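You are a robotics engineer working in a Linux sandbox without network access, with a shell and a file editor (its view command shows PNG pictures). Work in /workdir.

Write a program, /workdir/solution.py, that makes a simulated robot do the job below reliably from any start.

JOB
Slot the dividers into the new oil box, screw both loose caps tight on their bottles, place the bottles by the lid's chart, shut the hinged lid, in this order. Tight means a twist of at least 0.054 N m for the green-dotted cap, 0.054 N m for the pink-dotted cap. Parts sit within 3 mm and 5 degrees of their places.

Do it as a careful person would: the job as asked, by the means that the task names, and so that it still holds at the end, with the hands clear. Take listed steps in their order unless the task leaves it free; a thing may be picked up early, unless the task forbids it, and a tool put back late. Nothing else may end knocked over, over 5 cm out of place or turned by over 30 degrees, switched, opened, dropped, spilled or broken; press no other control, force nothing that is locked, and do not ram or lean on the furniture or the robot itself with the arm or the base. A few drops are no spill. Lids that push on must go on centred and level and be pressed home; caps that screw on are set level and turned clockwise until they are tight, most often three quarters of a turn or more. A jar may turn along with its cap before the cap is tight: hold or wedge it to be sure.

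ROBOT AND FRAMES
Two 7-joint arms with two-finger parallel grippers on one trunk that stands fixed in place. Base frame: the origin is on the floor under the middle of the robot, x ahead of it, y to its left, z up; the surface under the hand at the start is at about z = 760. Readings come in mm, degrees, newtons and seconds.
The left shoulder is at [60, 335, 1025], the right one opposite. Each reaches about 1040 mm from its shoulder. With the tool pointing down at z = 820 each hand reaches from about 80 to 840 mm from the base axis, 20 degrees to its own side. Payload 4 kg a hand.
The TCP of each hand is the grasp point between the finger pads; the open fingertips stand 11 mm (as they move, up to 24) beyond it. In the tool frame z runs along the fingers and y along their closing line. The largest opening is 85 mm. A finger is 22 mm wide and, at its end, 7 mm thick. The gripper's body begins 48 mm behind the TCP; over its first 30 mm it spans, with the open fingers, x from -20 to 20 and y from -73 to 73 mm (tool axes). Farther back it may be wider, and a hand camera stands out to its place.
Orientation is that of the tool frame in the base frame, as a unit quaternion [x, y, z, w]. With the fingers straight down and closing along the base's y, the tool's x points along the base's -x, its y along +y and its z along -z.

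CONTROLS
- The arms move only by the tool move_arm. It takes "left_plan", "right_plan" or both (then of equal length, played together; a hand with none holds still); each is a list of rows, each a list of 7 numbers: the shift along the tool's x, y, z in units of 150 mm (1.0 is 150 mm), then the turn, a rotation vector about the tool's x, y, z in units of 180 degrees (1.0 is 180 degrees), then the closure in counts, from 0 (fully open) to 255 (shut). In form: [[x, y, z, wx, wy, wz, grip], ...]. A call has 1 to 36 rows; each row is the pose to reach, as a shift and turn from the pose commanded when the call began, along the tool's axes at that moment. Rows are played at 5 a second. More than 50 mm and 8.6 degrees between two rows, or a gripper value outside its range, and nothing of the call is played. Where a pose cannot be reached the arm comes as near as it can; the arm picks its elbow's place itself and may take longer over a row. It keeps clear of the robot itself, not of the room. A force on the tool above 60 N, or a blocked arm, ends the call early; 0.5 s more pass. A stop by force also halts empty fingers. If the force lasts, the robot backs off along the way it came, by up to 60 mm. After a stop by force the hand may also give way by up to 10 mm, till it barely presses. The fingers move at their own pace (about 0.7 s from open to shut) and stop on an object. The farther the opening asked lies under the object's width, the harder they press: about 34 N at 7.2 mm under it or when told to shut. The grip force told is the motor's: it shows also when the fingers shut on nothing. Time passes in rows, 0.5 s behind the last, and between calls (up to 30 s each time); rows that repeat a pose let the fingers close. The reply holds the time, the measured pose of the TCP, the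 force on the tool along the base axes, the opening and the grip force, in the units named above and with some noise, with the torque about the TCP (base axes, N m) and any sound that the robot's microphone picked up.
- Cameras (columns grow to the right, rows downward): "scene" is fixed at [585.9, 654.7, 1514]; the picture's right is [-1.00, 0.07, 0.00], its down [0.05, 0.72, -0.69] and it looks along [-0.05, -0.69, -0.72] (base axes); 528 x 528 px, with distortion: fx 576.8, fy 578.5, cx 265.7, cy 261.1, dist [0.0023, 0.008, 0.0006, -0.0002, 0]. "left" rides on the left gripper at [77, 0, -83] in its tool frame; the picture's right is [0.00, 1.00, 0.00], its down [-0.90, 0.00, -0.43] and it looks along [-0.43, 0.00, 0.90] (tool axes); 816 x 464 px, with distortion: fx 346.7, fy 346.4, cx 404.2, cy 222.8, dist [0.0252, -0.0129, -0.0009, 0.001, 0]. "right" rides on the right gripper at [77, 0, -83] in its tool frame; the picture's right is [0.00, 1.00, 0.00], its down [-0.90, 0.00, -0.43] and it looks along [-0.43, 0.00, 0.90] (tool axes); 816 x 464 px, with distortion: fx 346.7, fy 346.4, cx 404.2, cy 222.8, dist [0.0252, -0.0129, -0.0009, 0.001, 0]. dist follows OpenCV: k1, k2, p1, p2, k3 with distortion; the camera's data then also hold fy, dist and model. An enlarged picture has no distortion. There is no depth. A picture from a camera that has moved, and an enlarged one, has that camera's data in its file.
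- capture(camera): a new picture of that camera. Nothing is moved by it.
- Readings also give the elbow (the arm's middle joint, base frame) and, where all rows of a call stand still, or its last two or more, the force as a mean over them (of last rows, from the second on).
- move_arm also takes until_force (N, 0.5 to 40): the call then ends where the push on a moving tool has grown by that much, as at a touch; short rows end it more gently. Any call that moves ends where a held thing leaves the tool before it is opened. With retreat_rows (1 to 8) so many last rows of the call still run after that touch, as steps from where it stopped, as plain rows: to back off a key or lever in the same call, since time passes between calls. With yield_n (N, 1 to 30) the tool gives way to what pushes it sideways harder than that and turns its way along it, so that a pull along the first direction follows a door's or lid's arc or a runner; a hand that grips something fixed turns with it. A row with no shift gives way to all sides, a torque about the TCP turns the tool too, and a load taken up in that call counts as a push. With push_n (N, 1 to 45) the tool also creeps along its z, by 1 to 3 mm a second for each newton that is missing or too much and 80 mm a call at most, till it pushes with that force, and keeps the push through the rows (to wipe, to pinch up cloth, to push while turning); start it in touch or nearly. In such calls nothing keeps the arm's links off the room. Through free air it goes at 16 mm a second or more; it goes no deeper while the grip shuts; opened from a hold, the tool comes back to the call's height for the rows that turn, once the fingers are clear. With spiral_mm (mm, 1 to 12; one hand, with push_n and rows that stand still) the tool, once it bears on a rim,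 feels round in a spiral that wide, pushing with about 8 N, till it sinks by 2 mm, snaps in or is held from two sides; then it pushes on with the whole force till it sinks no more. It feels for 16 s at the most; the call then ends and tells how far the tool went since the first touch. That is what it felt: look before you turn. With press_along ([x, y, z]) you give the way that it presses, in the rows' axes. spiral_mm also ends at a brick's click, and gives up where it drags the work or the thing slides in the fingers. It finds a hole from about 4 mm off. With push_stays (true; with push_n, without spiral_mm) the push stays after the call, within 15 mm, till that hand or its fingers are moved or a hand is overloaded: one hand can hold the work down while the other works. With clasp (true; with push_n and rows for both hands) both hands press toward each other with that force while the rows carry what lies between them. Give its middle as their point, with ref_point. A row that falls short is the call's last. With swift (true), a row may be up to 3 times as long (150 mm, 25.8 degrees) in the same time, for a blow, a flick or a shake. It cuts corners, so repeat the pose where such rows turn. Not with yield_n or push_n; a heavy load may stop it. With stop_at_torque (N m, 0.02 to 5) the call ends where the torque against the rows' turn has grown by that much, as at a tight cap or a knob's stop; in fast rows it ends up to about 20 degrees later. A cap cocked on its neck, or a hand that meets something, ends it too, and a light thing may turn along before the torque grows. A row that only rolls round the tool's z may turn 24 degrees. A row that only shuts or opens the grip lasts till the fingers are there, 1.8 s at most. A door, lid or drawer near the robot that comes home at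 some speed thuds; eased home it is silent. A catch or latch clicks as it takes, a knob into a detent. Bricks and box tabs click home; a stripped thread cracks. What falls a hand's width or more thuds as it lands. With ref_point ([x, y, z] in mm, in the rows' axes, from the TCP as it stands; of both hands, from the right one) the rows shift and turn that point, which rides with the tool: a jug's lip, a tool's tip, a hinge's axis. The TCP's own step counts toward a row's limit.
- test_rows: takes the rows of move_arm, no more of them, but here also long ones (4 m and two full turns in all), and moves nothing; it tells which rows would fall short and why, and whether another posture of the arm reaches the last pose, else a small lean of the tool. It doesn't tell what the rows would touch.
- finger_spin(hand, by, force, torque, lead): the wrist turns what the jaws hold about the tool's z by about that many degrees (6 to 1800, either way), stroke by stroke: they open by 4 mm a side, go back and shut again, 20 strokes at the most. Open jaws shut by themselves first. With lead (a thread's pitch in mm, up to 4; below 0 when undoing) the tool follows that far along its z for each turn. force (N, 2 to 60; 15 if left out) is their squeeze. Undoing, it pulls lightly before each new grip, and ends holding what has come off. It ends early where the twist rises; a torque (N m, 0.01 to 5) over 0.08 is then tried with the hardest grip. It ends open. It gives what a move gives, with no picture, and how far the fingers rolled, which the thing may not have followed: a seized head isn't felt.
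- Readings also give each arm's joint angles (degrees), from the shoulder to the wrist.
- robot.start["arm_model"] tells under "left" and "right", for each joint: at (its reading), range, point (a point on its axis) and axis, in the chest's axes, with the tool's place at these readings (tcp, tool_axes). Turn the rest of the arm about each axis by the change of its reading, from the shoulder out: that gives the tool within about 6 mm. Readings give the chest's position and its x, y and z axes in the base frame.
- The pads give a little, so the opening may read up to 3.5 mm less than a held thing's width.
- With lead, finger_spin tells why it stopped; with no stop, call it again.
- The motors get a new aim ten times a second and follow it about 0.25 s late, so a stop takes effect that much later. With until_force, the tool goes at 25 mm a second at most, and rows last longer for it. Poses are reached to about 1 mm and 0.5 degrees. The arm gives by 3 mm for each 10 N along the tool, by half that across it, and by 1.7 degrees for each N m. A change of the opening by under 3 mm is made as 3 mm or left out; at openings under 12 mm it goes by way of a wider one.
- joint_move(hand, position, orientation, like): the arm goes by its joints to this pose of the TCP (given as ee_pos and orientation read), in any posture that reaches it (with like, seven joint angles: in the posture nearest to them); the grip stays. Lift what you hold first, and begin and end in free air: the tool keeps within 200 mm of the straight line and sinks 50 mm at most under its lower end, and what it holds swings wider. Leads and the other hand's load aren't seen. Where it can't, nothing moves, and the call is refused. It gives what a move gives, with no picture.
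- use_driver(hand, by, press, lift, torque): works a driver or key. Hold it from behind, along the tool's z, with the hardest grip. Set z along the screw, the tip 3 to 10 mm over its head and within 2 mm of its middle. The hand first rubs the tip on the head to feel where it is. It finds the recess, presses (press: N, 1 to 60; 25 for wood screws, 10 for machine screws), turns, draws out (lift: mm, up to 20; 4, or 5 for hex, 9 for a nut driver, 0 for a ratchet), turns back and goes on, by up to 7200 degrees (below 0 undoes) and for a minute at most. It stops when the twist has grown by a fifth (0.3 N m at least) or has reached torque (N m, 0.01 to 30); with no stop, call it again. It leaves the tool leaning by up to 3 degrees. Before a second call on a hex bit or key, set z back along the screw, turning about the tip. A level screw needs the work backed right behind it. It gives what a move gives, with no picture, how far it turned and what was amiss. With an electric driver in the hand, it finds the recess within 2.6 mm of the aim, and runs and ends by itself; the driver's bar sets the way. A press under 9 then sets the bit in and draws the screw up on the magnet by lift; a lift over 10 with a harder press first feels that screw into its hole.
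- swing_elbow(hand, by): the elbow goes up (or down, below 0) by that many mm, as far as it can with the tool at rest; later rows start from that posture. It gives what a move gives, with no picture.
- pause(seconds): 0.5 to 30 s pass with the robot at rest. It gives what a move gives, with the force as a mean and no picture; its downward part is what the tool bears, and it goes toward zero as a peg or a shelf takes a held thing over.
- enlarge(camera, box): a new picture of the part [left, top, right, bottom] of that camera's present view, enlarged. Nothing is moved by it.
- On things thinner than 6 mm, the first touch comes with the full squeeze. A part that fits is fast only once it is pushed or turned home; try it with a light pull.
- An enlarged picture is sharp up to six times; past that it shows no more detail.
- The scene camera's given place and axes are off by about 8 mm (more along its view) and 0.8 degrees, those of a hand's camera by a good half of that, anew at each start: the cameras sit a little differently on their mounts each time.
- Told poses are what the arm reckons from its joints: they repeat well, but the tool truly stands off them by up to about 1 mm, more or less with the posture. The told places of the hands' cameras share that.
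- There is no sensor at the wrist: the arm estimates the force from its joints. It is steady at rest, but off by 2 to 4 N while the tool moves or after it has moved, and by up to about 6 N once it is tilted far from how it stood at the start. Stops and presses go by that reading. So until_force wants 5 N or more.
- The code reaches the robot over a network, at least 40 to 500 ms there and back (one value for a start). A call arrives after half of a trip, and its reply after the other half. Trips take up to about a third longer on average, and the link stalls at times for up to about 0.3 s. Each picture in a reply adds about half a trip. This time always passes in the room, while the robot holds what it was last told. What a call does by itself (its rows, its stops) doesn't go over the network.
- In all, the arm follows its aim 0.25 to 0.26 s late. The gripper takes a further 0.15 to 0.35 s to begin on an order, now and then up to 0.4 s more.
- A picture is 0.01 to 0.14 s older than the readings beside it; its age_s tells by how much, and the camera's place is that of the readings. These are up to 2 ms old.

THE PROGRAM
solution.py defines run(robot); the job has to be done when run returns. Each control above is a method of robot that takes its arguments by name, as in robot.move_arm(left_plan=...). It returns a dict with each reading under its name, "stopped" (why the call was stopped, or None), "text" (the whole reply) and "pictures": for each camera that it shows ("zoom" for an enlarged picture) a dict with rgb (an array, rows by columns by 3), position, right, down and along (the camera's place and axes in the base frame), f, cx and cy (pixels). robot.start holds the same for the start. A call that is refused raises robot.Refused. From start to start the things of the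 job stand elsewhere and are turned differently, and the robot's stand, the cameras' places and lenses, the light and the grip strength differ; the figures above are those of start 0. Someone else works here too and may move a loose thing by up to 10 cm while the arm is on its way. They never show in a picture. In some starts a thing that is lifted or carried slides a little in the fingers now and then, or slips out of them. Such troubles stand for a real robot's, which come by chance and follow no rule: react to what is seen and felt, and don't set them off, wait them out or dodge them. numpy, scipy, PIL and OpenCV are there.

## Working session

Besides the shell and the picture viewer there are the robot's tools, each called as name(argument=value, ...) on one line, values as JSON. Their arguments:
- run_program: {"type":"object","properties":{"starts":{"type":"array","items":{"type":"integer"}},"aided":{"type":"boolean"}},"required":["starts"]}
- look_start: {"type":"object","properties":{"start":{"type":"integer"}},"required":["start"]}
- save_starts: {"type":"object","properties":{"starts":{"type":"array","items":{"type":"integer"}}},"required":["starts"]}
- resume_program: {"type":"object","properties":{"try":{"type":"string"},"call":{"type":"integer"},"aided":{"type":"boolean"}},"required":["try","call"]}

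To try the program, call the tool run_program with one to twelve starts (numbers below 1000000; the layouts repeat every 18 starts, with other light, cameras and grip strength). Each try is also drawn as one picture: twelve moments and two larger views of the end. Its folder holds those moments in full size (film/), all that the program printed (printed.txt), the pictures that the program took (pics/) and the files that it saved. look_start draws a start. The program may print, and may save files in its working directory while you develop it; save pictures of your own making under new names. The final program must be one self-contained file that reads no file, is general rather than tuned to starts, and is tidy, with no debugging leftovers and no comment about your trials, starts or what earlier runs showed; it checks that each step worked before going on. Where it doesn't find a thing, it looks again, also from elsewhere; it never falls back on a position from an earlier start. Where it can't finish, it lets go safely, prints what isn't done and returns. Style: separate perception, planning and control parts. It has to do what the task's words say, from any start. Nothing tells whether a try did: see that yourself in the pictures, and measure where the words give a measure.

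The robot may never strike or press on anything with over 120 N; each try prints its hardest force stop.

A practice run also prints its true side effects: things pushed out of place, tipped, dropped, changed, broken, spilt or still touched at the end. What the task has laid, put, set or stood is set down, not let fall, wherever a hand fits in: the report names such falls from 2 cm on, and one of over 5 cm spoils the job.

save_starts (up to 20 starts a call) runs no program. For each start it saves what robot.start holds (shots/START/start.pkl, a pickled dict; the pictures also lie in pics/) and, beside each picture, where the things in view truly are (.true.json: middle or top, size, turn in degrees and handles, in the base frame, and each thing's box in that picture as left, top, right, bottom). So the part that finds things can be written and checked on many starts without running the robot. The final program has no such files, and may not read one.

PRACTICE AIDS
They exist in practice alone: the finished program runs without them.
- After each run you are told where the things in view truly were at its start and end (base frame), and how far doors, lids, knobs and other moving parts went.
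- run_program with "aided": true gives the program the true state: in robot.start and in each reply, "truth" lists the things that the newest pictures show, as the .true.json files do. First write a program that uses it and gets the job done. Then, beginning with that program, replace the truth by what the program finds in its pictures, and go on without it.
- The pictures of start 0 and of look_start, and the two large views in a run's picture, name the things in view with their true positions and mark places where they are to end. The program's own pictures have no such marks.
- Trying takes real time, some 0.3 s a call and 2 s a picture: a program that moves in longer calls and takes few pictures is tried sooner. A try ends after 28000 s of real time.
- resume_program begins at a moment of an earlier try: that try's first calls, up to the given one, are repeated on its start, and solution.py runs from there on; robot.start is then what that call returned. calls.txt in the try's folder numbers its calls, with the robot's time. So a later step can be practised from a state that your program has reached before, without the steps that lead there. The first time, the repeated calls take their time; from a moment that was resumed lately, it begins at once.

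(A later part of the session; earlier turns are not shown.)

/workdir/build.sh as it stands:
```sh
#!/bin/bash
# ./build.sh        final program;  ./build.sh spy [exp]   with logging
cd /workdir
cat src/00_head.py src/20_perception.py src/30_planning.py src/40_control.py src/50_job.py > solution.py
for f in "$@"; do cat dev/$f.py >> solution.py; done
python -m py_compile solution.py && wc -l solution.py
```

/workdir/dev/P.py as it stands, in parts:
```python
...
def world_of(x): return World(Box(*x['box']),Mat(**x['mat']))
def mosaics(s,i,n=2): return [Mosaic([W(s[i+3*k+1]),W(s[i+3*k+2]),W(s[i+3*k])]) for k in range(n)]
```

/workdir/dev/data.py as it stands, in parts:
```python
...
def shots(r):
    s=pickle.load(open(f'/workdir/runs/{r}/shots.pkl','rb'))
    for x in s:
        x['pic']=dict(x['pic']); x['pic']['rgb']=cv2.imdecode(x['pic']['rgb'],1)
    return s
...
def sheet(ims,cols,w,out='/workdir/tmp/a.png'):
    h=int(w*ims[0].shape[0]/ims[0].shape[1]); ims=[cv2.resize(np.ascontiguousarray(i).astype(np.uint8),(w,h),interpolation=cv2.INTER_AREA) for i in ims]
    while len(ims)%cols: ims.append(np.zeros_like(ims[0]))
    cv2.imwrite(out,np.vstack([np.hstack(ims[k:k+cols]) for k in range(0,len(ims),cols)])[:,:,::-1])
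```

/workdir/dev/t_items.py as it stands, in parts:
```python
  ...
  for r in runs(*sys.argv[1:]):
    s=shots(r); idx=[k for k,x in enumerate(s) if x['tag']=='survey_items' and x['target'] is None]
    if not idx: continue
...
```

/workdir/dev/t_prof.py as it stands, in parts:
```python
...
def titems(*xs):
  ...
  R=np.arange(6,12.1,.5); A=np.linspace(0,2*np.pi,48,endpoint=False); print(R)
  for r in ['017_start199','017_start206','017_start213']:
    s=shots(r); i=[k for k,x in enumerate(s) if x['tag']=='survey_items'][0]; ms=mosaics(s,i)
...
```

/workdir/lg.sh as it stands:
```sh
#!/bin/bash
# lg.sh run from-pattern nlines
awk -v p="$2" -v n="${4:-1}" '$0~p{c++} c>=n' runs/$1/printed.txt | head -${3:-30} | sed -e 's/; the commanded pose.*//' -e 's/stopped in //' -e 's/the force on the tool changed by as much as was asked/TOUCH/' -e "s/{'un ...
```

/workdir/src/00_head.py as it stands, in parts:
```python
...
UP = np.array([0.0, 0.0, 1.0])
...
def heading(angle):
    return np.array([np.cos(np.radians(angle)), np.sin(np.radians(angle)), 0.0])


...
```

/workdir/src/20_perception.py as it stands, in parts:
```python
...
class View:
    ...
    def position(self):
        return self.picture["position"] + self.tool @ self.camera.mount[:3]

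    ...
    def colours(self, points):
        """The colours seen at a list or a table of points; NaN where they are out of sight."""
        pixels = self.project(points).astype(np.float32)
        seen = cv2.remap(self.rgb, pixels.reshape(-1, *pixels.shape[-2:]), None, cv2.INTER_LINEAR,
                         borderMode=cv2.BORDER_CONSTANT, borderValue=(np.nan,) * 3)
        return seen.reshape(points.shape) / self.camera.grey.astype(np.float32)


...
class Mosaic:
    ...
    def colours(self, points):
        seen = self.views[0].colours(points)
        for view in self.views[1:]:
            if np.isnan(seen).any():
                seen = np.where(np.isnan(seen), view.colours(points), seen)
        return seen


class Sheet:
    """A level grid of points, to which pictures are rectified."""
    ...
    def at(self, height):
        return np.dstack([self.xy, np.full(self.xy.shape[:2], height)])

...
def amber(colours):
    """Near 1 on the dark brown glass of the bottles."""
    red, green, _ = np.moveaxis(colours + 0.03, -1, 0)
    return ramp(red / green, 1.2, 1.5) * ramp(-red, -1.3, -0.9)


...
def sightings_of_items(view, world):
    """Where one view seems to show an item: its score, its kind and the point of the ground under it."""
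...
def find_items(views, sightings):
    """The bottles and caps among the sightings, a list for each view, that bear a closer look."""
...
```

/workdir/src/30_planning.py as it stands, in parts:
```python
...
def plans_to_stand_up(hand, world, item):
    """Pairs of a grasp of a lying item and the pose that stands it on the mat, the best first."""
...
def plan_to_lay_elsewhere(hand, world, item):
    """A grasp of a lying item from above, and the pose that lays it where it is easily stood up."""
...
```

```bash
cd /workdir/dev && cat > t_lay.py <<'E'
from t_items import *
for r in ('017_start206','017_start213'):
    s=shots(r); g=[k for k,x in enumerate(s) if x['tag']=='survey_items' and x['target'] is None]
    w=world_of(s[g[1]+1]); ms=[mosaics(s,k,1)[0] for k in g[:2]]; w.items=find_items(ms,[sightings_of_items(m,w) for m in ms]); w.seated=4
    cap=[i for i in w.items if i.lying][0]; print(r,cap.base,cap.axis,w.mat,w.box)
    for d in (1.5,3,0):
        w2=replace(w,mat=replace(w.mat,half=w.mat.half-d)); t=time.time()
        p=plans_to_stand_up('left',w2,cap); print(d,len(p),p[:1],time.time()-t)
        if not p:
            try: print(plan_to_lay_elsewhere('left',w2,cap),time.time()-t)
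            except Setback as e: print(e,time.time()-t)
E
python t_lay.py
```

```text
017_start206 [443.52 197.25 770.5 ] [-0.99  0.13  0.  ] Mat(centre=array([573.89,  30.69]), half=array([278., 130.]), yaw=90.0) Box(centre=array([591.71,  32.45]), yaw=np.float64(0.10332484480594334))
1.5 0 [] 0.009025812149047852
(array([427.16, 199.4 , 786.5 ,  -7.5 ,   0.  ,   0.  ]), array([ 478.1 ,  257.55,  795.5 , -135.  ,    0.  ,    0.  ])) 2.484323501586914
3 0 [] 0.009062051773071289
(array([427.16, 199.4 , 786.5 ,  -7.5 ,   0.  ,   0.  ]), array([ 479.28,  256.35,  795.5 , -135.  ,    0.  ,    0.  ])) 1.80735445022583
0 0 [] 0.008836984634399414
(array([427.16, 199.4 , 786.5 ,  -7.5 ,   0.  ,   0.  ]), array([ 476.92,  258.75,  795.5 , -135.  ,    0.  ,    0.  ])) 1.8767588138580322
017_start213 [386.48  87.68 770.5 ] [-1.    0.05  0.  ] Mat(centre=array([522.56, -21.27]), half=array([278., 131.]), yaw=90.0) Box(centre=array([540.42, -18.66]), yaw=np.float64(-0.10053845049589462))
1.5 0 [] 0.20587635040283203
(array([ 377.99,   88.12,  786.5 , -183.  ,    0.  ,    0.  ]), array([420.33,  89.33, 795.5 ,  90.  ,   0.  ,   0.  ])) 0.7844541072845459
3 0 [] 0.21451187133789062
(array([ 377.99,   88.12,  786.5 , -183.  ,    0.  ,    0.  ]), array([421.51,  88.73, 795.5 ,  90.  ,   0.  ,   0.  ])) 0.7736778259277344
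0 0 [] 0.20279526710510254
(array([ 373.99,   88.33,  786.5 , -183.  ,    0.  ,    0.  ]), array([419.14,  93.93, 795.5 ,  90.  ,   0.  ,   0.  ])) 0.7611281871795654
```

```bash
cd /workdir && ./build.sh spy
```

```text
1902 solution.py
```

run_program(starts=[0,206], aided=true)

```text
start 0: the program ran to its end; ended at 1130 s after 606 calls; force stops 0; side effects: none; picture: runs/018_start0/film.png
truly, at the start (base frame, mm): long divider middle [660.0, -215.0, 785.0], turned -90.0 degrees; short divider middle [560.0, -215.0, 785.0], turned -90.0 degrees; long divider middle [610.0, -215.0, 785.0], turned -90.0 degrees; short divider middle [510.0, -215.0, 785.0], turned -90.0 degrees; patchouli oil bottle middle [600.0, 163.0, 799.0], turned -115.0 degrees; lime oil bottle middle [540.0, 105.0, 797.0], turned -78.0 degrees; clove oil bottle middle [660.0, 105.0, 799.0], turned -91.0 degrees; jasmine oil bottle middle [660.0, 221.0, 799.0], turned -104.0 degrees; chamomile oil bottle middle [608.0, 297.0, 773.0], turned -6.0 degrees; rose oil bottle middle [540.0, 159.0, 797.0], turned -80.0 degrees; pepper oil bottle middle [600.0, 101.0, 799.0], turned -93.0 degrees; mandarin oil bottle middle [544.0, 299.0, 772.0], turned 173.0 degrees; juniper oil bottle middle [660.0, 159.0, 799.0], turned -69.0 degrees; green-dotted cap middle [432.0, 130.0, 770.0], turned -97.0 degrees; pink-dotted cap middle [495.0, 183.0, 778.0], turned -113.0 degrees; hinged lid middle [703.0, -20.0, 868.0], turned to 108.0 degrees (shut 0.0, open 108.0)
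truly, at the end (base frame, mm): long divider middle [586.0, -4.0, 790.0], turned 0.0 degrees; short divider middle [605.0, -22.0, 790.0], turned -90.0 degrees; long divider middle [586.0, -41.0, 790.0], turned 0.0 degrees; short divider middle [566.0, -23.0, 790.0], turned -90.0 degrees; patchouli oil bottle middle [600.0, 163.0, 799.0], turned -115.0 degrees; lime oil bottle middle [540.0, 105.0, 797.0], turned -78.0 degrees; clove oil bottle middle [660.0, 105.0, 799.0], turned -91.0 degrees; jasmine oil bottle middle [660.0, 221.0, 799.0], turned -93.0 degrees; chamomile oil bottle middle [542.0, 210.0, 799.0], turned -124.0 degrees; rose oil bottle middle [494.0, 187.0, 797.0], turned 128.0 degrees; pepper oil bottle middle [600.0, 101.0, 799.0], turned -93.0 degrees; mandarin oil bottle middle [597.0, 226.0, 799.0], turned 21.0 degrees; juniper oil bottle middle [660.0, 159.0, 799.0], turned -69.0 degrees; green-dotted cap middle [471.0, 75.0, 778.0], turned -177.0 degrees; pink-dotted cap middle [494.0, 187.0, 820.0], turned 64.0 degrees; hinged lid middle [698.0, -22.0, 868.0], turned to 108.0 degrees (shut 0.0, open 108.0)
truly, parts that move: hinged lid turns from 0 (shut) to 108 (open) degrees: 108 at the start, 108 to 108 on the way, 108 at the end
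                                                                                                                                                                                                                                                                                                                                                                                                                                                                                                                                                                                                                                                                                                                                                                                                                                                                                                                                                                                                                                                                                                                                                                                                                                                                                                                                                                                                                                                                                                                                                                                                                                                                                                                                                                                                                                                                                                                                                                                                                                                                                                                                                                                                                                                                                                                                                                                                                                                                                                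                                                                               
END t 1129.7 cpu 96

start 206: the program ran to its end; ended at 587 s after 476 calls; force stops 0; side effects: none; picture: runs/018_start206/film.png
truly, at the start (base frame, mm): long divider middle [660.0, -165.0, 785.0], turned -90.0 degrees; short divider middle [560.0, -165.0, 785.0], turned -90.0 degrees; long divider middle [610.0, -165.0, 785.0], turned -90.0 degrees; short divider middle [510.0, -165.0, 785.0], turned -90.0 degrees; patchouli oil bottle middle [600.0, 213.0, 799.0], turned -115.0 degrees; lime oil bottle middle [507.0, 133.0, 797.0], turned -120.0 degrees; clove oil bottle middle [660.0, 155.0, 799.0], turned -91.0 degrees; jasmine oil bottle middle [660.0, 271.0, 799.0], turned -104.0 degrees; chamomile oil bottle middle [600.0, 267.0, 799.0], turned -67.0 degrees; rose oil bottle middle [526.0, 198.0, 797.0], turned 158.0 degrees; pepper oil bottle middle [616.0, 160.0, 799.0], turned -99.0 degrees; mandarin oil bottle middle [540.0, 271.0, 799.0], turned -106.0 degrees; juniper oil bottle middle [685.0, 221.0, 799.0], turned -139.0 degrees; green-dotted cap middle [491.0, 73.0, 778.0], turned -90.0 degrees; pink-dotted cap middle [432.0, 198.0, 770.0], turned -96.0 degrees; hinged lid middle [703.0, 30.0, 868.0], turned to 108.0 degrees (shut 0.0, open 108.0)
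truly, at the end (base frame, mm): long divider middle [576.0, 42.0, 790.0], turned 3.0 degrees; short divider middle [559.0, -165.0, 785.0], turned -90.0 degrees; long divider middle [609.0, -166.0, 785.0], turned -90.0 degrees; short divider middle [509.0, -165.0, 785.0], turned -90.0 degrees; patchouli oil bottle middle [600.0, 213.0, 799.0], turned -115.0 degrees; lime oil bottle middle [507.0, 133.0, 797.0], turned -121.0 degrees; clove oil bottle middle [660.0, 155.0, 799.0], turned -91.0 degrees; jasmine oil bottle middle [660.0, 271.0, 799.0], turned -104.0 degrees; chamomile oil bottle middle [600.0, 267.0, 799.0], turned -67.0 degrees; rose oil bottle middle [526.0, 198.0, 797.0], turned 158.0 degrees; pepper oil bottle middle [616.0, 160.0, 799.0], turned -99.0 degrees; mandarin oil bottle middle [540.0, 271.0, 799.0], turned -106.0 degrees; juniper oil bottle middle [685.0, 221.0, 799.0], turned -140.0 degrees; green-dotted cap middle [490.0, 73.0, 778.0], turned -90.0 degrees; pink-dotted cap middle [432.0, 198.0, 770.0], turned -96.0 degrees; hinged lid middle [689.0, 28.0, 868.0], turned to 108.0 degrees (shut 0.0, open 108.0)
truly, parts that move: hinged lid turns from 0 (shut) to 108 (open) degrees: 108 at the start, 108 to 108 on the way, 108 at the end
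                                                                                                                                                                                                                                                                                                                                                                                                                                                                                                                                                                                                                                                                                                                                                                                                                                                                                                                                                                                                                                                                                                                                                                                                                                                                                                                                                                                                                                                                                                                                                                                                                                                                                                                                                                                                                                                                                                                                                                                                                                                                                                                                                                                                                                                                                                                                                                                                                                                                                                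                                                                                
END t 587.2 cpu 26
```

```bash
cd /workdir && grep -n "Setback\|^==\|Done\|Not done\|end_offset\|feel_h\|Trace" runs/018_start0/printed.txt | cut -c1-200 | head -90; echo; grep -n "Setback\|^== [^l]\|Done\|Not done\|end_offset\|feel_h\|Trace" runs/018_start206/printed.txt | cut -c1-200 | head -50
```

```text
39:Done: finding the box and reading its chart
54:== insert right div122[658.8, -215.2, 801.0]@90.0
63:Setback: the thing slipped out of the fingers
64:== let_go left
65:== let_go right
82:== insert right div122[658.8, -215.2, 801.0]@90.0
99:=> end_offset -0.43 0.0s
118:=> end_offset 0.57 0.0s
136:=> feel_height -0.27
137:== insert right div122[609.3, -215.2, 801.0]@90.0
154:=> end_offset 0.16 0.0s
173:=> feel_height -0.1
174:== insert right div113[559.3, -215.2, 801.0]@90.0
193:=> end_offset 0.03 0.0s
213:=> end_offset -0.07 0.0s
232:=> feel_height -0.0
233:== insert right div113[509.6, -215.2, 801.0]@90.0
251:=> end_offset None 0.0s
271:=> feel_height -0.33
273:Done: slotting the dividers
286:== screw_on left cap#3[493.8, 186.5, 769.0] open#3[538.6, 162.1, 769.0]
311:Setback: the cap did not come to rest on the neck
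312:== let_go left
327:== let_go right
340:== tighten bottle#3[491.7, 187.2, 769.0]
399:== stand_up left cap#None[440.3, 132.7, 770.5] ax174
400:== lay_elsewhere left cap#None[440.3, 132.7, 770.5] ax174
465:== set_aside left open#4[688.6, -16.5, 769.0] [567.89, -118.43, 769.0]
466:Setback: no free grasp
467:== let_go left
469:== let_go right
510:Setback: not all bottles and caps are in sight
511:== let_go left
514:== let_go right
555:Setback: not all bottles and caps are in sight
556:== let_go left
558:== let_go right
571:== set_aside left open#3[689.9, -15.2, 769.0] [567.89, -118.43, 769.0]
572:Setback: no free grasp
573:== let_go left
575:== let_go right
588:== tighten bottle#3[491.8, 188.5, 769.0]
648:== stand_up left bottle#4[602.1, 269.5, 772.5] ax83
714:== set_aside left open#1[688.5, -16.5, 769.0] [567.89, -118.43, 769.0]
715:Setback: no free grasp
716:== let_go left
718:== let_go right
752:== stand_up left bottle#1[540.0, 271.8, 772.5] ax84
793:== tighten bottle#1[593.7, 228.5, 769.0]
843:== tighten bottle#4[540.5, 212.1, 769.0]
896:== tighten bottle#5[658.6, 224.0, 769.0]
946:== stand_up left cap#None[467.2, 70.6, 779.5] ax47
983:== screw_on left cap#7[470.6, 76.5, 769.0] open#7[538.7, 108.4, 769.0]
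1006:Setback: the cap did not come to rest on the neck
1007:== let_go left
1021:== let_go right
1034:== screw_on left cap#7[470.8, 77.4, 769.0] open#7[538.9, 108.4, 769.0]
1057:Setback: the cap did not come to rest on the neck
1058:== let_go left
1071:== let_go right
1072:== let_go left
1073:== let_go right
1074:Not done: screwing the caps tight
1075:Not done: placing the bottles
1076:Not done: shutting the lid

38:Done: finding the box and reading its chart
53:== insert right div122[660.0, -165.5, 801.0]@90.0
70:=> end_offset -0.13 0.0s
89:=> end_offset -0.23 0.0s
108:=> feel_height -inf
109:Setback: the divider is not all the way down
145:== insert right div122[609.8, -165.3, 801.0]@90.0
162:=> end_offset -0.4 0.0s
182:=> end_offset -0.07 0.0s
194:Setback: the divider did not go in
240:== insert right div122[609.5, -163.8, 801.0]@90.0
257:=> end_offset -0.21 0.0s
277:=> end_offset -0.18 0.0s
297:=> end_offset 0.01 0.0s
316:=> end_offset 1.0 0.0s
335:=> end_offset -0.31 0.0s
348:Setback: the divider does not find its grooves
394:== insert right div122[609.2, -163.8, 801.0]@90.0
411:=> end_offset 0.06 0.0s
431:=> end_offset -0.69 0.0s
451:=> end_offset 0.52 0.0s
470:=> end_offset -0.18 0.0s
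489:=> end_offset 0.18 0.0s
502:Setback: the divider does not find its grooves
548:== insert right div122[609.2, -164.8, 801.0]@90.0
565:=> end_offset -0.08 0.0s
585:=> end_offset -0.31 0.0s
604:=> end_offset 0.06 0.0s
623:=> end_offset -0.44 0.0s
642:=> end_offset 0.45 0.0s
655:Setback: the divider does not find its grooves
702:== insert right div122[609.3, -165.0, 801.0]@89.5
719:=> end_offset 0.69 0.0s
739:=> end_offset 0.14 0.0s
759:=> end_offset -0.41 0.0s
778:=> end_offset 0.31 0.0s
797:=> end_offset 0.28 0.0s
810:Setback: the divider does not find its grooves
857:== insert right div122[609.0, -164.5, 801.0]@89.5
874:=> end_offset -0.49 0.0s
893:=> end_offset 0.06 0.0s
913:=> end_offset 0.06 0.0s
933:=> end_offset -0.11 0.0s
952:=> end_offset 0.07 0.0s
965:Setback: the divider does not find its grooves
1010:== insert right div122[609.0, -164.8, 801.0]@89.5
1027:=> end_offset -0.56 0.0s
1047:=> end_offset 0.24 0.0s
1066:=> end_offset 0.57 0.0s
1086:=> end_offset -1.3 0.0s
```

```bash
cd /workdir && W=190 ./lg.sh 018_start206 "== insert" 60; echo; sed -n 99,137p runs/018_start0/printed.txt | sed -e 's/; the commanded pose.*//' -e 's/stopped in //' -e 's/the force on the tool changed by as much as was asked/TOUCH/' | cut -c1-190
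```

```text
== insert right div122[660.0, -165.5, 801.0]@90.0
  r 42 move 7  [660.1, -165.3, 858.1] 90 0 0 F [0.0, -0.2, 0.4] w 23.9 0 J [14, 52, -3, 60, 2, 68, 74] t 82.6 
  shot 19 take_divider
=> fit_divider div122[659.3, -166.5, 801.0]@90.5 0.0s
  r 44 move 1  [659.8, -166.7, 830.7] 90 0 -0 F [0.4, -0.3, -0.7] w 23.9 0 J [14, 54, -3, 62, 2, 64, 74] t 83.7 
  r 45 move 4 u6 [658.6, -166.7, 811.8] 90 0 -0 F [0.8, -0.8, 0.4] w 23.9 0 J [15, 55, -1, 63, 1, 62, 75] t 85.0 
  r 46 move 1  [659.5, -166.3, 811.9] 90 0 -0 F [0.4, -0.6, 0.0] w 2.7 39 J [15, 55, -1, 63, 1, 62, 75] t 86.6 
      HELD r long divider [1.3, 0.5, 26.9] tilt 0
  r 47 move 4  [659.3, -166.4, 861.3] 90 0 -0 F [0.4, 0.2, -0.4] w 2.7 38 J [14, 51, -2, 60, 1, 68, 75] t 88.0 
      HELD r long divider [1.4, 0.7, 27.3] tilt 0
      TRUE long divider [660.0, -165.0, 834.0] -90.0 0
  r 48 move 13  [563.1, 48.5, 877.6] 180 -0 0 F [0.6, -1.6, 0.4] w 2.7 39 J [28, 54, -22, 56, 19, 74, 133] t 91.2 
      HELD r long divider [0.2, 0.6, 26.6] tilt 0
      TRUE long divider [563.0, 49.0, 851.0] 0.0 0
  shot 20 insert
=> locate_box box[589.6, 29.7]@-0.04 0.0s
  shot 21 insert
=> end_offset -0.13 0.0s
  r 51 move 1  [589.3, 48.2, 877.6] 180 0 0 F [0.5, 0.5, 0.6] w 2.7 38 J [28, 57, -22, 48, 19, 77, 136] t 92.2 
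      HELD r long divider [0.2, 0.9, 26.6] tilt 0
      TRUE long divider [589.0, 49.0, 851.0] 0.0 0
  r 52 move 1  [588.9, 47.9, 865.8] 180 -0 0 F [-0.2, 0.2, 0.4] w 2.7 39 J [28, 58, -22, 50, 19, 75, 135] t 93.0 
      HELD r long divider [1.0, 1.1, 26.8] tilt 0
      TRUE long divider [588.0, 49.0, 839.0] 0.0 0
  r 53 move 8 u5 [589.6, 48.3, 854.0] 180 -0 0 F [0.4, -0.4, -0.6] w 2.7 38 J [28, 58, -22, 50, 19, 74, 135] t 95.0 ["row 7 (right hand): TOUCH
      HELD r long divider [0.7, 0.8, 27.0] tilt 0
      TRUE long divider [589.0, 49.0, 827.0] 0.0 0
  r 54 move 1  [588.8, 47.9, 876.7] 180 -0 -0 F [0.9, 0.5, -0.9] w 2.7 39 J [28, 57, -22, 49, 19, 77, 135] t 95.8 
      HELD r long divider [0.9, 0.1, 26.7] tilt 0
      TRUE long divider [588.0, 48.0, 850.0] 0.0 0
  r 55 move 2  [564.5, 48.2, 877.4] -180 -0 0 F [0.6, -1.0, 0.7] w 2.7 39 J [28, 54, -22, 55, 19, 74, 133] t 96.8 
      HELD r long divider [0.5, 0.9, 26.4] tilt 0
      TRUE long divider [564.0, 49.0, 851.0] 0.0 0
  shot 22 insert
=> locate_box box[589.4, 29.6]@-0.03 0.0s
  shot 23 insert
=> end_offset -0.23 0.0s
  r 58 move 2  [589.1, 48.9, 878.7] -180 0 0 F [-1.1, 0.0, 0.6] w 2.7 39 J [28, 57, -22, 48, 19, 78, 136] t 98.1 
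      HELD r long divider [1.0, 0.2, 26.7] tilt 0
      TRUE long divider [588.0, 49.0, 852.0] 0.0 0
  r 59 move 1  [590.8, 47.2, 865.5] -180 0 0 F [1.0, -1.0, 1.2] w 2.7 39 J [28, 58, -22, 49, 19, 76, 136] t 98.9 
      HELD r long divider [0.8, 0.9, 27.5] tilt 0
      TRUE long divider [590.0, 48.0, 838.0] 0.0 0
  r 60 move 8 u5 [589.7, 47.9, 845.2] -180 0 0 F [1.5, 0.2, 0.8] w 2.7 39 J [27, 59, -22, 51, 20, 73, 135] t 101.0 
      HELD r long divider [0.7, 0.2, 27.2] tilt 0
      TRUE long divider [589.0, 48.0, 818.0] 0.0 0
  r 61 move 6 u8 [590.0, 47.8, 816.9] -180 0 0 F [0.8, 0.0, 2.6] w 2.7 38 J [27, 61, -22, 52, 20, 70, 135] t 102.8 
      HELD r long divider [-0.1, 0.3, 26.9] tilt 0
      TRUE long divider [590.0, 48.0, 790.0] 0.0 0
  r 62 move 1  [589.8, 47.6, 816.0] -180 0 0 F [0.7, -0.6, -0.7] w 12.0 0 J [27, 61, -22, 52, 20, 70, 135] t 104.3 
  r 63 move 1  [590.0, 47.8, 844.5] -180 0 -0 F [0.8, 0.8, 0.5] w 12.0 0 J [27, 59, -22, 51, 20, 73, 135] t 105.2 
  r 64 move 1  [588.9, 47.8, 843.4] -180 0 -0 F [0.1, -1.0, 0.6] w 0.0 35 J [27, 59, -22, 51, 20, 73, 135] t 106.5 
  r 65 move 7 u10 [589.2, 48.2, 829.2] -180 -0 0 F [-1.3, -1.8, 9.2] w 0.0 34 J [27, 60, -22, 52, 20, 71, 135] t 108.4 
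  r 66 move 1  [589.6, 48.4, 852.1] -180 -0 -0 F [-0.1, -0.6, -0.9] w 0.0 35 J [27, 58, -23, 51, 20, 74, 135] t 109.2 
  r 67 move 1  [588.7, 47.7, 859.9] -180 -0 0 F [0.6, -0.3, 0.2] w 0.0 35 J [27, 58, -22, 50, 20, 75, 135] t 110.0 
=> feel_height -inf
Setback: the divider is not all the way down
== let_go left
== let_go right
  r 68 move 2  [588.9, 47.9, 929.8] -180 -0 0 F [-0.1, 0.7, 1.3] w 0.0 35 J [28, 55, -23, 43, 19, 85, 136] t 111.1 

=> end_offset -0.43 0.0s
  r 68 move 1  [589.4, -1.2, 877.8] -180 0 0 F [3.3, -0.8, 0.0] w 2.8 29 J [18, 55, -34, 57, 29, 75, 133] t 126.4 
      HELD r long divider [1.3, 0.3, 26.8] tilt 0
      TRUE long divider [588.0, -1.0, 851.0] 0.0 0
  r 69 move 1  [588.9, -1.0, 865.2] -180 -0 0 F [3.1, -0.2, -1.3] w 2.8 29 J [18, 56, -34, 58, 29, 73, 132] t 127.3 
      HELD r long divider [1.0, 0.1, 27.2] tilt 0
      TRUE long divider [588.0, -1.0, 838.0] 0.0 0
  r 70 move 8 {'until_force': 5.0} [589.3, -1.8, 854.5] -180 0 0 F [2.3, 0.4, 0.5] w 2.8 29 J [18, 57, -34, 59, 30, 72, 132] t 129.7 ["row 8 (right hand): TOUCH
      HELD r long divider [1.3, -0.1, 26.5] tilt 1
      TRUE long divider [588.0, -2.0, 828.0] 0.0 1
  r 71 move 1  [588.7, -1.7, 876.0] -180 0 0 F [2.9, -0.1, -1.0] w 2.8 29 J [18, 55, -34, 58, 29, 75, 132] t 130.6 
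      HELD r long divider [0.6, -0.2, 27.0] tilt 1
      TRUE long divider [588.0, -2.0, 849.0] 0.0 1
  r 72 move 2  [564.3, -1.6, 878.4] -180 0 0 F [3.5, -0.2, 1.3] w 2.8 29 J [18, 52, -35, 64, 29, 72, 130] t 131.7 
      HELD r long divider [1.3, -0.3, 27.4] tilt 1
      TRUE long divider [563.0, -2.0, 851.0] 0.0 1
  shot 28 insert
=> locate_box box[589.7, -19.5]@-0.02 0.0s
  shot 29 insert
=> end_offset 0.57 0.0s
  r 75 move 1  [590.1, -0.0, 877.7] -180 0 -0 F [1.4, 0.4, 0.8] w 2.8 29 J [18, 56, -34, 57, 29, 75, 133] t 133.4 
      HELD r long divider [1.0, 0.0, 26.7] tilt 1
      TRUE long divider [589.0, 0.0, 851.0] 0.0 1
  r 76 move 1  [591.4, -1.4, 865.8] -180 -0 -0 F [1.1, 0.9, -0.3] w 2.8 29 J [18, 56, -34, 58, 29, 74, 132] t 134.4 
      HELD r long divider [1.4, 0.4, 26.8] tilt 1
      TRUE long divider [590.0, -1.0, 839.0] 0.0 1
  r 77 move 8 {'until_force': 5.0} [590.6, -1.4, 846.5] -180 0 0 F [0.7, 0.4, 1.2] w 2.8 29 J [18, 57, -34, 59, 30, 71, 132] t 136.7 
      HELD r long divider [0.6, 0.5, 26.5] tilt 1
      TRUE long divider [590.0, -1.0, 820.0] 0.0 1
  r 78 move 7 {'until_force': 8.0} [589.7, -1.1, 816.8] -180 -0 0 F [-0.4, -2.1, 6.7] w 2.8 28 J [18, 59, -33, 62, 31, 67, 131] t 138.8 
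      HELD r long divider [0.9, 0.2, 26.8] tilt 0
      TRUE long divider [589.0, -1.0, 790.0] 0.0 0
  r 79 move 1  [589.6, -1.1, 816.8] -180 -0 0 F [1.8, -0.9, 1.9] w 12.0 0 J [18, 59, -33, 62, 31, 67, 131] t 140.6 
  r 80 move 1  [590.1, -1.1, 843.0] -180 0 -0 F [1.3, 1.2, 0.3] w 12.0 0 J [18, 58, -34, 60, 30, 71, 132] t 141.5 
  r 81 move 1  [590.3, -1.3, 843.9] -180 0 -0 F [0.9, 1.2, 0.5] w 0.0 27 J [18, 58, -34, 59, 30, 71, 132] t 142.9 
  r 82 move 7 {'until_force': 10.0} [589.2, -1.0, 829.8] -180 0 0 F [1.6, -0.5, 1.5] w 0.0 24 J [18, 58, -33, 60, 30, 69, 131] t 145.4 ["row 7 (right hand): TOUCH
  r 83 move 1  [589.2, -1.5, 859.4] -180 0 -0 F [0.7, 0.3, 0.6] w 0.0 28 J [18, 56, -34, 59, 29, 73, 132] t 146.3 
=> feel_height -0.27
== insert right div122[609.3, -215.2, 801.0]@90.0
```

```bash
cd /workdir && sed -n 274,340p runs/018_start0/printed.txt | sed -e 's/; the commanded pose.*//' -e 's/stopped in //' -e 's/the force on the tool changed by as much as was asked/TOUCH/' -e "s/{'until_force': \([0-9]*\).0}/u\1/" | grep -v shot | cut -c1-420; cd dev; python t_items.py 018
```

```text
  l 147 move 13  [497.5, 19.7, 1141.5] -0 13 9 F [0.0, -1.5, -2.1] w 0.0 25 J [45, 29, 2, 53, 14, 95, -42] t 245.2 
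=> locate_box box[584.7, -18.7]@0.21 0.0s
  l 151 move 7  [527.3, 255.6, 1146.2] 0 8 -8 F [0.1, -1.9, -1.2] w 0.0 26 J [8, 16, 5, 71, -9, 85, -2] t 249.0 
=> locate_box box[584.5, -17.0]@0.30 0.0s
=> find_items 11 0.6s
=> name_items [bottle#0[658.1, 162.1, 769.0] bottle#1[539.9, 272.0, 772.5] ax84 bottle#2[598.2, 104.3, 769.0] bottle#4[603.2, 269.7, 772.5] ax84 bottle#5[658.2, 223.9, 769.0] bottle#6[657.9, 108.3, 769.0] bottle#8[598.2, 166.2, 769.0] cap#None[440.3, 132.6, 770.5] ax174 cap#3[493.8, 186.5, 769.0] open#3[538.6, 162.1, 769.0] open#7[538.5, 108.4, 769.0]] 0.0s
== screw_on left cap#3[493.8, 186.5, 769.0] open#3[538.6, 162.1, 769.0]
  l 155 move 11  [494.1, 185.1, 840.4] -15 -0 -0 F [1.1, -0.2, -1.6] w 32.9 0 J [19, 34, 2, 101, -1, 45, -2] t 254.1 
=> look_closely cap#3[493.0, 184.8, 769.0]
  l 157 move 1  [492.6, 185.1, 817.3] -15 -0 -0 F [-0.1, -1.1, -1.4] w 32.9 0 J [19, 36, 1, 102, -1, 42, -2] t 255.4 
  l 158 move 5 u6 [493.1, 185.1, 795.6] -15 -0 -0 F [-0.4, -1.7, -0.8] w 32.9 0 J [19, 39, 1, 103, -2, 38, -2] t 257.2 
  l 159 move 1  [493.1, 185.1, 795.5] -15 -0 -0 F [-0.6, -1.7, -1.0] w 20.0 34 J [19, 39, 1, 103, -2, 38, -2] t 258.5 
      HELD l pink-dotted cap [1.9, -0.4, 17.5] tilt 1
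      TRUE pink-dotted cap [495.0, 185.0, 778.0] -114.0 1
  l 161 move 4  [493.3, 185.6, 845.8] -15 -0 -0 F [0.1, -0.1, 0.1] w 20.0 34 J [19, 34, 1, 101, -1, 46, -2] t 260.4 
      HELD l pink-dotted cap [1.8, 0.1, 17.8] tilt 1
      TRUE pink-dotted cap [495.0, 185.0, 828.0] -114.0 1
  l 162 move 22  [538.1, 161.4, 891.7] 135 -0 -0 F [-1.1, -0.7, -0.6] w 20.0 34 J [44, 39, 41, 89, -28, 63, -131] t 265.6 
      HELD l pink-dotted cap [1.2, -0.4, 16.7] tilt 1
      TRUE pink-dotted cap [537.0, 162.0, 875.0] 36.0 1
=> look_closely open#3[539.4, 161.1, 769.0]
  l 164 move 1  [538.9, 161.7, 858.9] 135 -0 -0 F [1.1, -1.7, -2.0] w 20.0 34 J [43, 42, 39, 91, -30, 58, -130] t 266.9 
      HELD l pink-dotted cap [1.6, 0.3, 16.9] tilt 1
      TRUE pink-dotted cap [538.0, 163.0, 842.0] 36.0 1
  l 165 move 5 u6 [539.8, 160.7, 849.7] 135 -0 -0 F [0.0, -1.2, -1.1] w 20.0 34 J [42, 42, 39, 91, -31, 57, -129] t 268.5 ["row 4 (left hand): TOUCH
      HELD l pink-dotted cap [1.6, 0.3, 16.7] tilt 1
      TRUE rose oil bottle [540.0, 161.0, 806.0] -80.0 1
      TRUE pink-dotted cap [539.0, 162.0, 833.0] 35.0 1
Setback: the cap did not come to rest on the neck
== let_go left
  l 166 move 2  [539.9, 161.1, 900.6] 135 -0 0 F [-0.2, -2.0, -1.7] w 20.0 34 J [43, 39, 41, 87, -27, 64, -132] t 269.8 
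      HELD l pink-dotted cap [1.3, 0.1, 17.6] tilt 1
      TRUE rose oil bottle [539.0, 162.0, 857.0] -80.0 1
      TRUE pink-dotted cap [539.0, 162.0, 883.0] 35.0 1
  l 167 move 21  [492.9, 184.9, 841.0] -15 -0 0 F [-0.8, 0.0, -0.4] w 20.0 34 J [20, 34, 2, 101, -1, 46, -2] t 274.7 
      HELD l pink-dotted cap [2.1, -0.6, 17.0] tilt 1
      TRUE rose oil bottle [494.0, 184.0, 797.0] 130.0 1
      TRUE pink-dotted cap [495.0, 185.0, 824.0] -115.0 1
  l 168 move 10 u6 [492.9, 185.1, 841.1] -15 -0 -0 F [-1.1, -0.7, -1.1] w 20.0 34 J [19, 34, 2, 101, -2, 45, -2] t 275.9 ["row 2 (left hand): TOUCH
      HELD l pink-dotted cap [2.2, -0.5, 17.1] tilt 2
  l 169 move 1  [493.0, 184.3, 841.1] -15 -0 -0 F [1.0, 1.0, -2.2] w 26.0 0 J [19, 34, 2, 101, -2, 45, -2] t 277.7 
      TRUE pink-dotted cap [493.0, 184.0, 824.0] -115.0 0
  l 170 move 2  [492.5, 185.0, 911.4] -15 -0 -0 F [0.5, -1.6, -1.9] w 26.0 0 J [19, 28, 2, 96, -1, 56, -2] t 278.8 
  l 171 move 11  [500.0, 461.4, 1049.6] -0 -0 -0 F [-0.3, -0.9, -1.2] w 26.0 0 J [-9, 21, 12, 80, -4, 80, 21] t 281.8 
== let_go right
  l 172 move 13  [498.0, 23.5, 1139.9] -0 13 8 F [0.3, -0.6, -3.0] w 0.0 27 J [43, 28, -1, 54, 15, 94, -43] t 285.9 
=> locate_box box[584.3, -17.6]@0.29 0.0s
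  l 176 move 7  [526.6, 253.5, 1147.5] 0 8 -7 F [0.5, -2.0, -2.0] w 0.0 27 J [6, 15, 2, 71, -7, 85, -4] t 290.2 
=> locate_box box[584.7, -17.4]@0.32 0.0s
=> find_items 10 0.9s
=> name_items [bottle#0[658.2, 161.9, 769.0] bottle#1[539.9, 271.6, 772.5] ax84 bottle#2[598.3, 104.1, 769.0] bottle#3[491.7, 187.2, 769.0] bottle#4[603.2, 269.4, 772.5] ax84 bottle#5[658.3, 223.7, 769.0] bottle#6[657.9, 108.0, 769.0] bottle#8[598.3, 165.9, 769.0] cap#None[440.5, 132.3, 770.5] ax174 open#7[538.7, 108.1, 769.0]] 0.0s
== tighten bottle#3[491.7, 187.2, 769.0]
018_start0 66 2 [37, 31] ['MISS bottle mandarin lying', 'FALSE cap [546. 332. 770.] [-0.1 -1.   0. ]'] 1.4 0.3 1.4Traceback (most recent call last):
  File "/workdir/dev/t_items.py", line 26, in <module>
    t=time.time(); items=find_items(ms[:n],sg[:n]); name_items(items,chart); res=judge(items,titems(*s[g[0]:g[0]+3*n]))
                                                    ~~~~~~~~~~^^^^^^^^^^^^^
  File "20_perception", line 548, in name_items
  File "20_perception", line 543, in match
  File "20_perception", line 145, in tint
    res = self.concatenate(tuple(objs), axis=axis)
ValueError: all the input arrays must have same number of dimensions, but the array at index 0 has 3 dimension(s) and the array at index 1 has 1 dimension(s)
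```

```bash
cd /workdir && W=170 ./lg.sh 015_start0 "== screw_on" 40 | grep -v "HELD\|shot"; cd dev; cat > t_g.py <<'E'
from t_items import *
s=shots('018_start0'); idx=[k for k,x in enumerate(s) if x['tag']=='survey_items' and x['target'] is None]; print(idx)
ims=[]
for k in idx[:12]:
    m=mosaics(s,k,1)[0]; turns=np.arange(0,360,10.)
    row=[]
    for kind,c,ly,n,yaw in titems(*s[k:k+3]):
        if ly and kind=='bottle':
            a=heading(yaw+90); a*=np.sign(a[1]); p=c+21.5*a; p[2]=760
            around=np.array([[p+20*UP+o*heading(t) for o in (12,14,16)] for t in turns])
            g=gaussian_filter1d(np.nan_to_num(amber(m.colours(around))).mean(1),2,mode='wrap'); row.append((n,g.max().round(2),turns[g.argmax()]))
    print(k,m.position.round(),row)
    sh=Sheet((500,240),(650,360),.33); ims.append(np.clip(np.nan_to_num(m.colours(sh.at(780.)))*110,0,255))
sheet(ims[:8],4,300)
E
python t_g.py
```

```text
== screw_on ['', 'lime', 'lime'] t 215.2
  l move 8  [487.5, 117.4, 841.2] 0 0 -0 F [-0.9, -0.3, -1.4] w 32.9 0 J [20, 37, -10, 97, 8, 47, -34] t 218.1 
  l move 1  [486.9, 118.2, 817.5] 0 0 -0 F [0.2, -1.1, -0.4] w 32.9 0 J [20, 39, -10, 98, 9, 44, -34] t 219.4 
  l move 5 u6 [487.1, 117.9, 795.4] 0 0 -0 F [0.5, -1.3, -1.1] w 32.9 0 J [20, 41, -9, 99, 9, 40, -34] t 221.2 
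  l move 1  [487.1, 117.9, 795.4] 0 0 -0 F [0.5, -1.4, -1.3] w 20.5 34 J [20, 41, -9, 99, 9, 40, -34] t 222.5 
  l move 4  [487.2, 118.0, 845.9] 0 0 -0 F [1.0, -0.7, -0.6] w 20.5 33 J [20, 36, -10, 97, 8, 48, -33] t 224.0 
      TRUE green-dotted cap [487.0, 118.0, 828.0] 167.0 1
  l move 20  [539.6, 104.9, 891.3] 129 -0 -0 F [-0.7, -1.7, -2.7] w 20.5 34 J [38, 39, 23, 83, -16, 62, -142] t 228.8 
      TRUE green-dotted cap [540.0, 104.0, 874.0] -64.0 1
  l move 1  [540.6, 105.1, 854.9] 130 -0 0 F [-0.6, -0.1, -0.9] w 20.5 34 J [38, 41, 22, 85, -17, 56, -141] t 230.1 
      TRUE green-dotted cap [541.0, 105.0, 837.0] -63.0 1
  l move 4 u6 [539.9, 105.6, 841.6] 130 -0 -0 F [0.2, -1.4, -1.6] w 20.5 33 J [38, 42, 22, 86, -18, 55, -140] t 231.9 ["row 4 (left hand): TOUCH
      TRUE green-dotted cap [541.0, 105.0, 824.0] -63.0 1
  l move 26 {'push_n': 10.0} [541.3, 104.3, 838.5] 180 -0 0 F [-1.7, -0.2, 10.5] w 20.5 34 J [-3, 54, -54, 84, 46, 65, 121] t 240.7 
      TRUE lime oil bottle [542.0, 104.0, 797.0] -84.0 0
      TRUE green-dotted cap [542.0, 104.0, 821.0] -12.0 0
  l move 1  [541.2, 104.3, 838.6] 180 -0 0 F [-0.6, -1.5, -1.9] w 32.0 0 J [-3, 54, -54, 84, 46, 65, 121] t 242.4 
  l move 1  [540.0, 105.5, 851.6] 180 -0 0 F [0.2, -1.0, -1.4] w 32.4 0 J [-3, 53, -55, 84, 45, 66, 121] t 243.3 
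  l move 1  [541.1, 104.3, 859.2] 180 -0 0 F [1.1, -1.3, -0.9] w 32.4 0 J [-3, 53, -55, 83, 45, 67, 122] t 244.3 
  l move 15  [541.3, 104.2, 859.0] 130 -0 -0 F [0.1, -0.1, -0.7] w 32.4 0 J [59, 55, 67, 86, -52, 74, -116] t 249.5 
  l move 1  [539.7, 105.1, 852.1] 129 0 0 F [0.2, -0.9, -1.5] w 32.4 0 J [59, 56, 66, 86, -52, 74, -115] t 250.4 
  l move 4 u6 [539.9, 104.6, 836.8] 129 0 0 F [0.0, -1.2, -1.0] w 32.0 0 J [58, 57, 65, 87, -53, 72, -114] t 251.9 
  l move 1  [539.8, 104.7, 837.0] 129 0 0 F [0.0, -1.2, -0.6] w 20.0 34 J [58, 57, 66, 87, -53, 72, -114] t 253.3 
      TRUE green-dotted cap [541.0, 103.0, 822.0] -12.0 1
  l move 26 {'push_n': 10.0} [543.3, 103.4, 834.9] 179 -0 0 F [1.1, -2.1, 10.0] w 20.0 34 J [14, 44, -19, 85, 16, 53, 143] t 262.1 
      TRUE lime oil bottle [545.0, 103.0, 797.0] -165.0 1
      TRUE green-dotted cap [545.0, 103.0, 820.0] 38.0 1
  l move 1  [543.0, 103.6, 835.1] 179 -0 0 F [-0.9, -0.9, -1.2] w 32.0 0 J [14, 44, -19, 85, 16, 53, 143] t 263.8 
  l move 1  [540.4, 105.1, 866.7] 179 0 -0 F [-0.3, -0.8, -1.2] w 31.5 0 J [13, 42, -20, 83, 16, 58, 144] t 264.7 
  l move 1  [543.5, 102.9, 876.0] 179 -0 0 F [-1.3, -0.4, -1.1] w 32.0 0 J [13, 41, -21, 82, 15, 59, 144] t 265.7 
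  l move 25  [552.6, 50.1, 1060.6] -25 11 -0 F [-0.2, -1.1, -0.7] w 0.0 27 J [35, 28, 9, 69, -4, 73, -1] t 271.4 
  l move 3  [554.5, 43.5, 1060.9] -10 12 -0 F [-0.1, -1.6, -2.2] w 0.0 28 J [40, 28, 14, 68, -3, 73, -18] t 272.7 
[41, 44, 50, 53, 58, 61, 66, 69, 72, 75, 78, 81, 84, 87, 90, 93, 96, 99, 102, 105, 108, 111, 114, 117, 120, 123, 126, 129, 134, 137, 142, 145, 148, 151, 154, 157, 160, 163, 166, 169, 172, 177, 180, 185, 188, 193, 196, 201, 204, 209, 212, 218, 221]
41 [ 555.    8. 1233.] [('chamomile', np.float32(0.36), np.float64(280.0)), ('mandarin', np.float32(0.49), np.float64(290.0))]
44 [ 593.  266. 1234.] [('chamomile', np.float32(0.78), np.float64(270.0)), ('mandarin', np.float32(0.85), np.float64(270.0))]
50 [ 556.   12. 1232.] [('chamomile', np.float32(0.39), np.float64(280.0)), ('mandarin', np.float32(0.53), np.float64(290.0))]
53 [ 592.  264. 1235.] [('chamomile', np.float32(0.82), np.float64(270.0)), ('mandarin', np.float32(0.86), np.float64(280.0))]
58 [ 555.   12. 1233.] [('chamomile', np.float32(0.36), np.float64(280.0)), ('mandarin', np.float32(0.57), np.float64(290.0))]
61 [ 592.  266. 1234.] [('chamomile', np.float32(0.79), np.float64(270.0)), ('mandarin', np.float32(0.87), np.float64(280.0))]
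66 [ 553.   12. 1234.] [('chamomile', np.float32(0.38), np.float64(280.0)), ('mandarin', np.float32(0.43), np.float64(280.0))]
69 [ 593.  267. 1234.] [('chamomile', np.float32(0.81), np.float64(270.0)), ('mandarin', np.float32(0.85), np.float64(280.0))]
72 [ 396.  183. 1235.] [('chamomile', np.float32(0.73), np.float64(250.0)), ('mandarin', np.float32(0.75), np.float64(250.0))]
75 [ 570.  389. 1234.] [('chamomile', np.float32(0.81), np.float64(270.0)), ('mandarin', np.float32(0.87), np.float64(280.0))]
78 [ 653.  152. 1234.] [('chamomile', np.float32(0.78), np.float64(270.0)), ('mandarin', np.float32(0.8), np.float64(290.0))]
81 [ 496. -107. 1235.] [('chamomile', np.float32(0.15), np.float64(290.0)), ('mandarin', np.float32(0.24), np.float64(290.0))]
```

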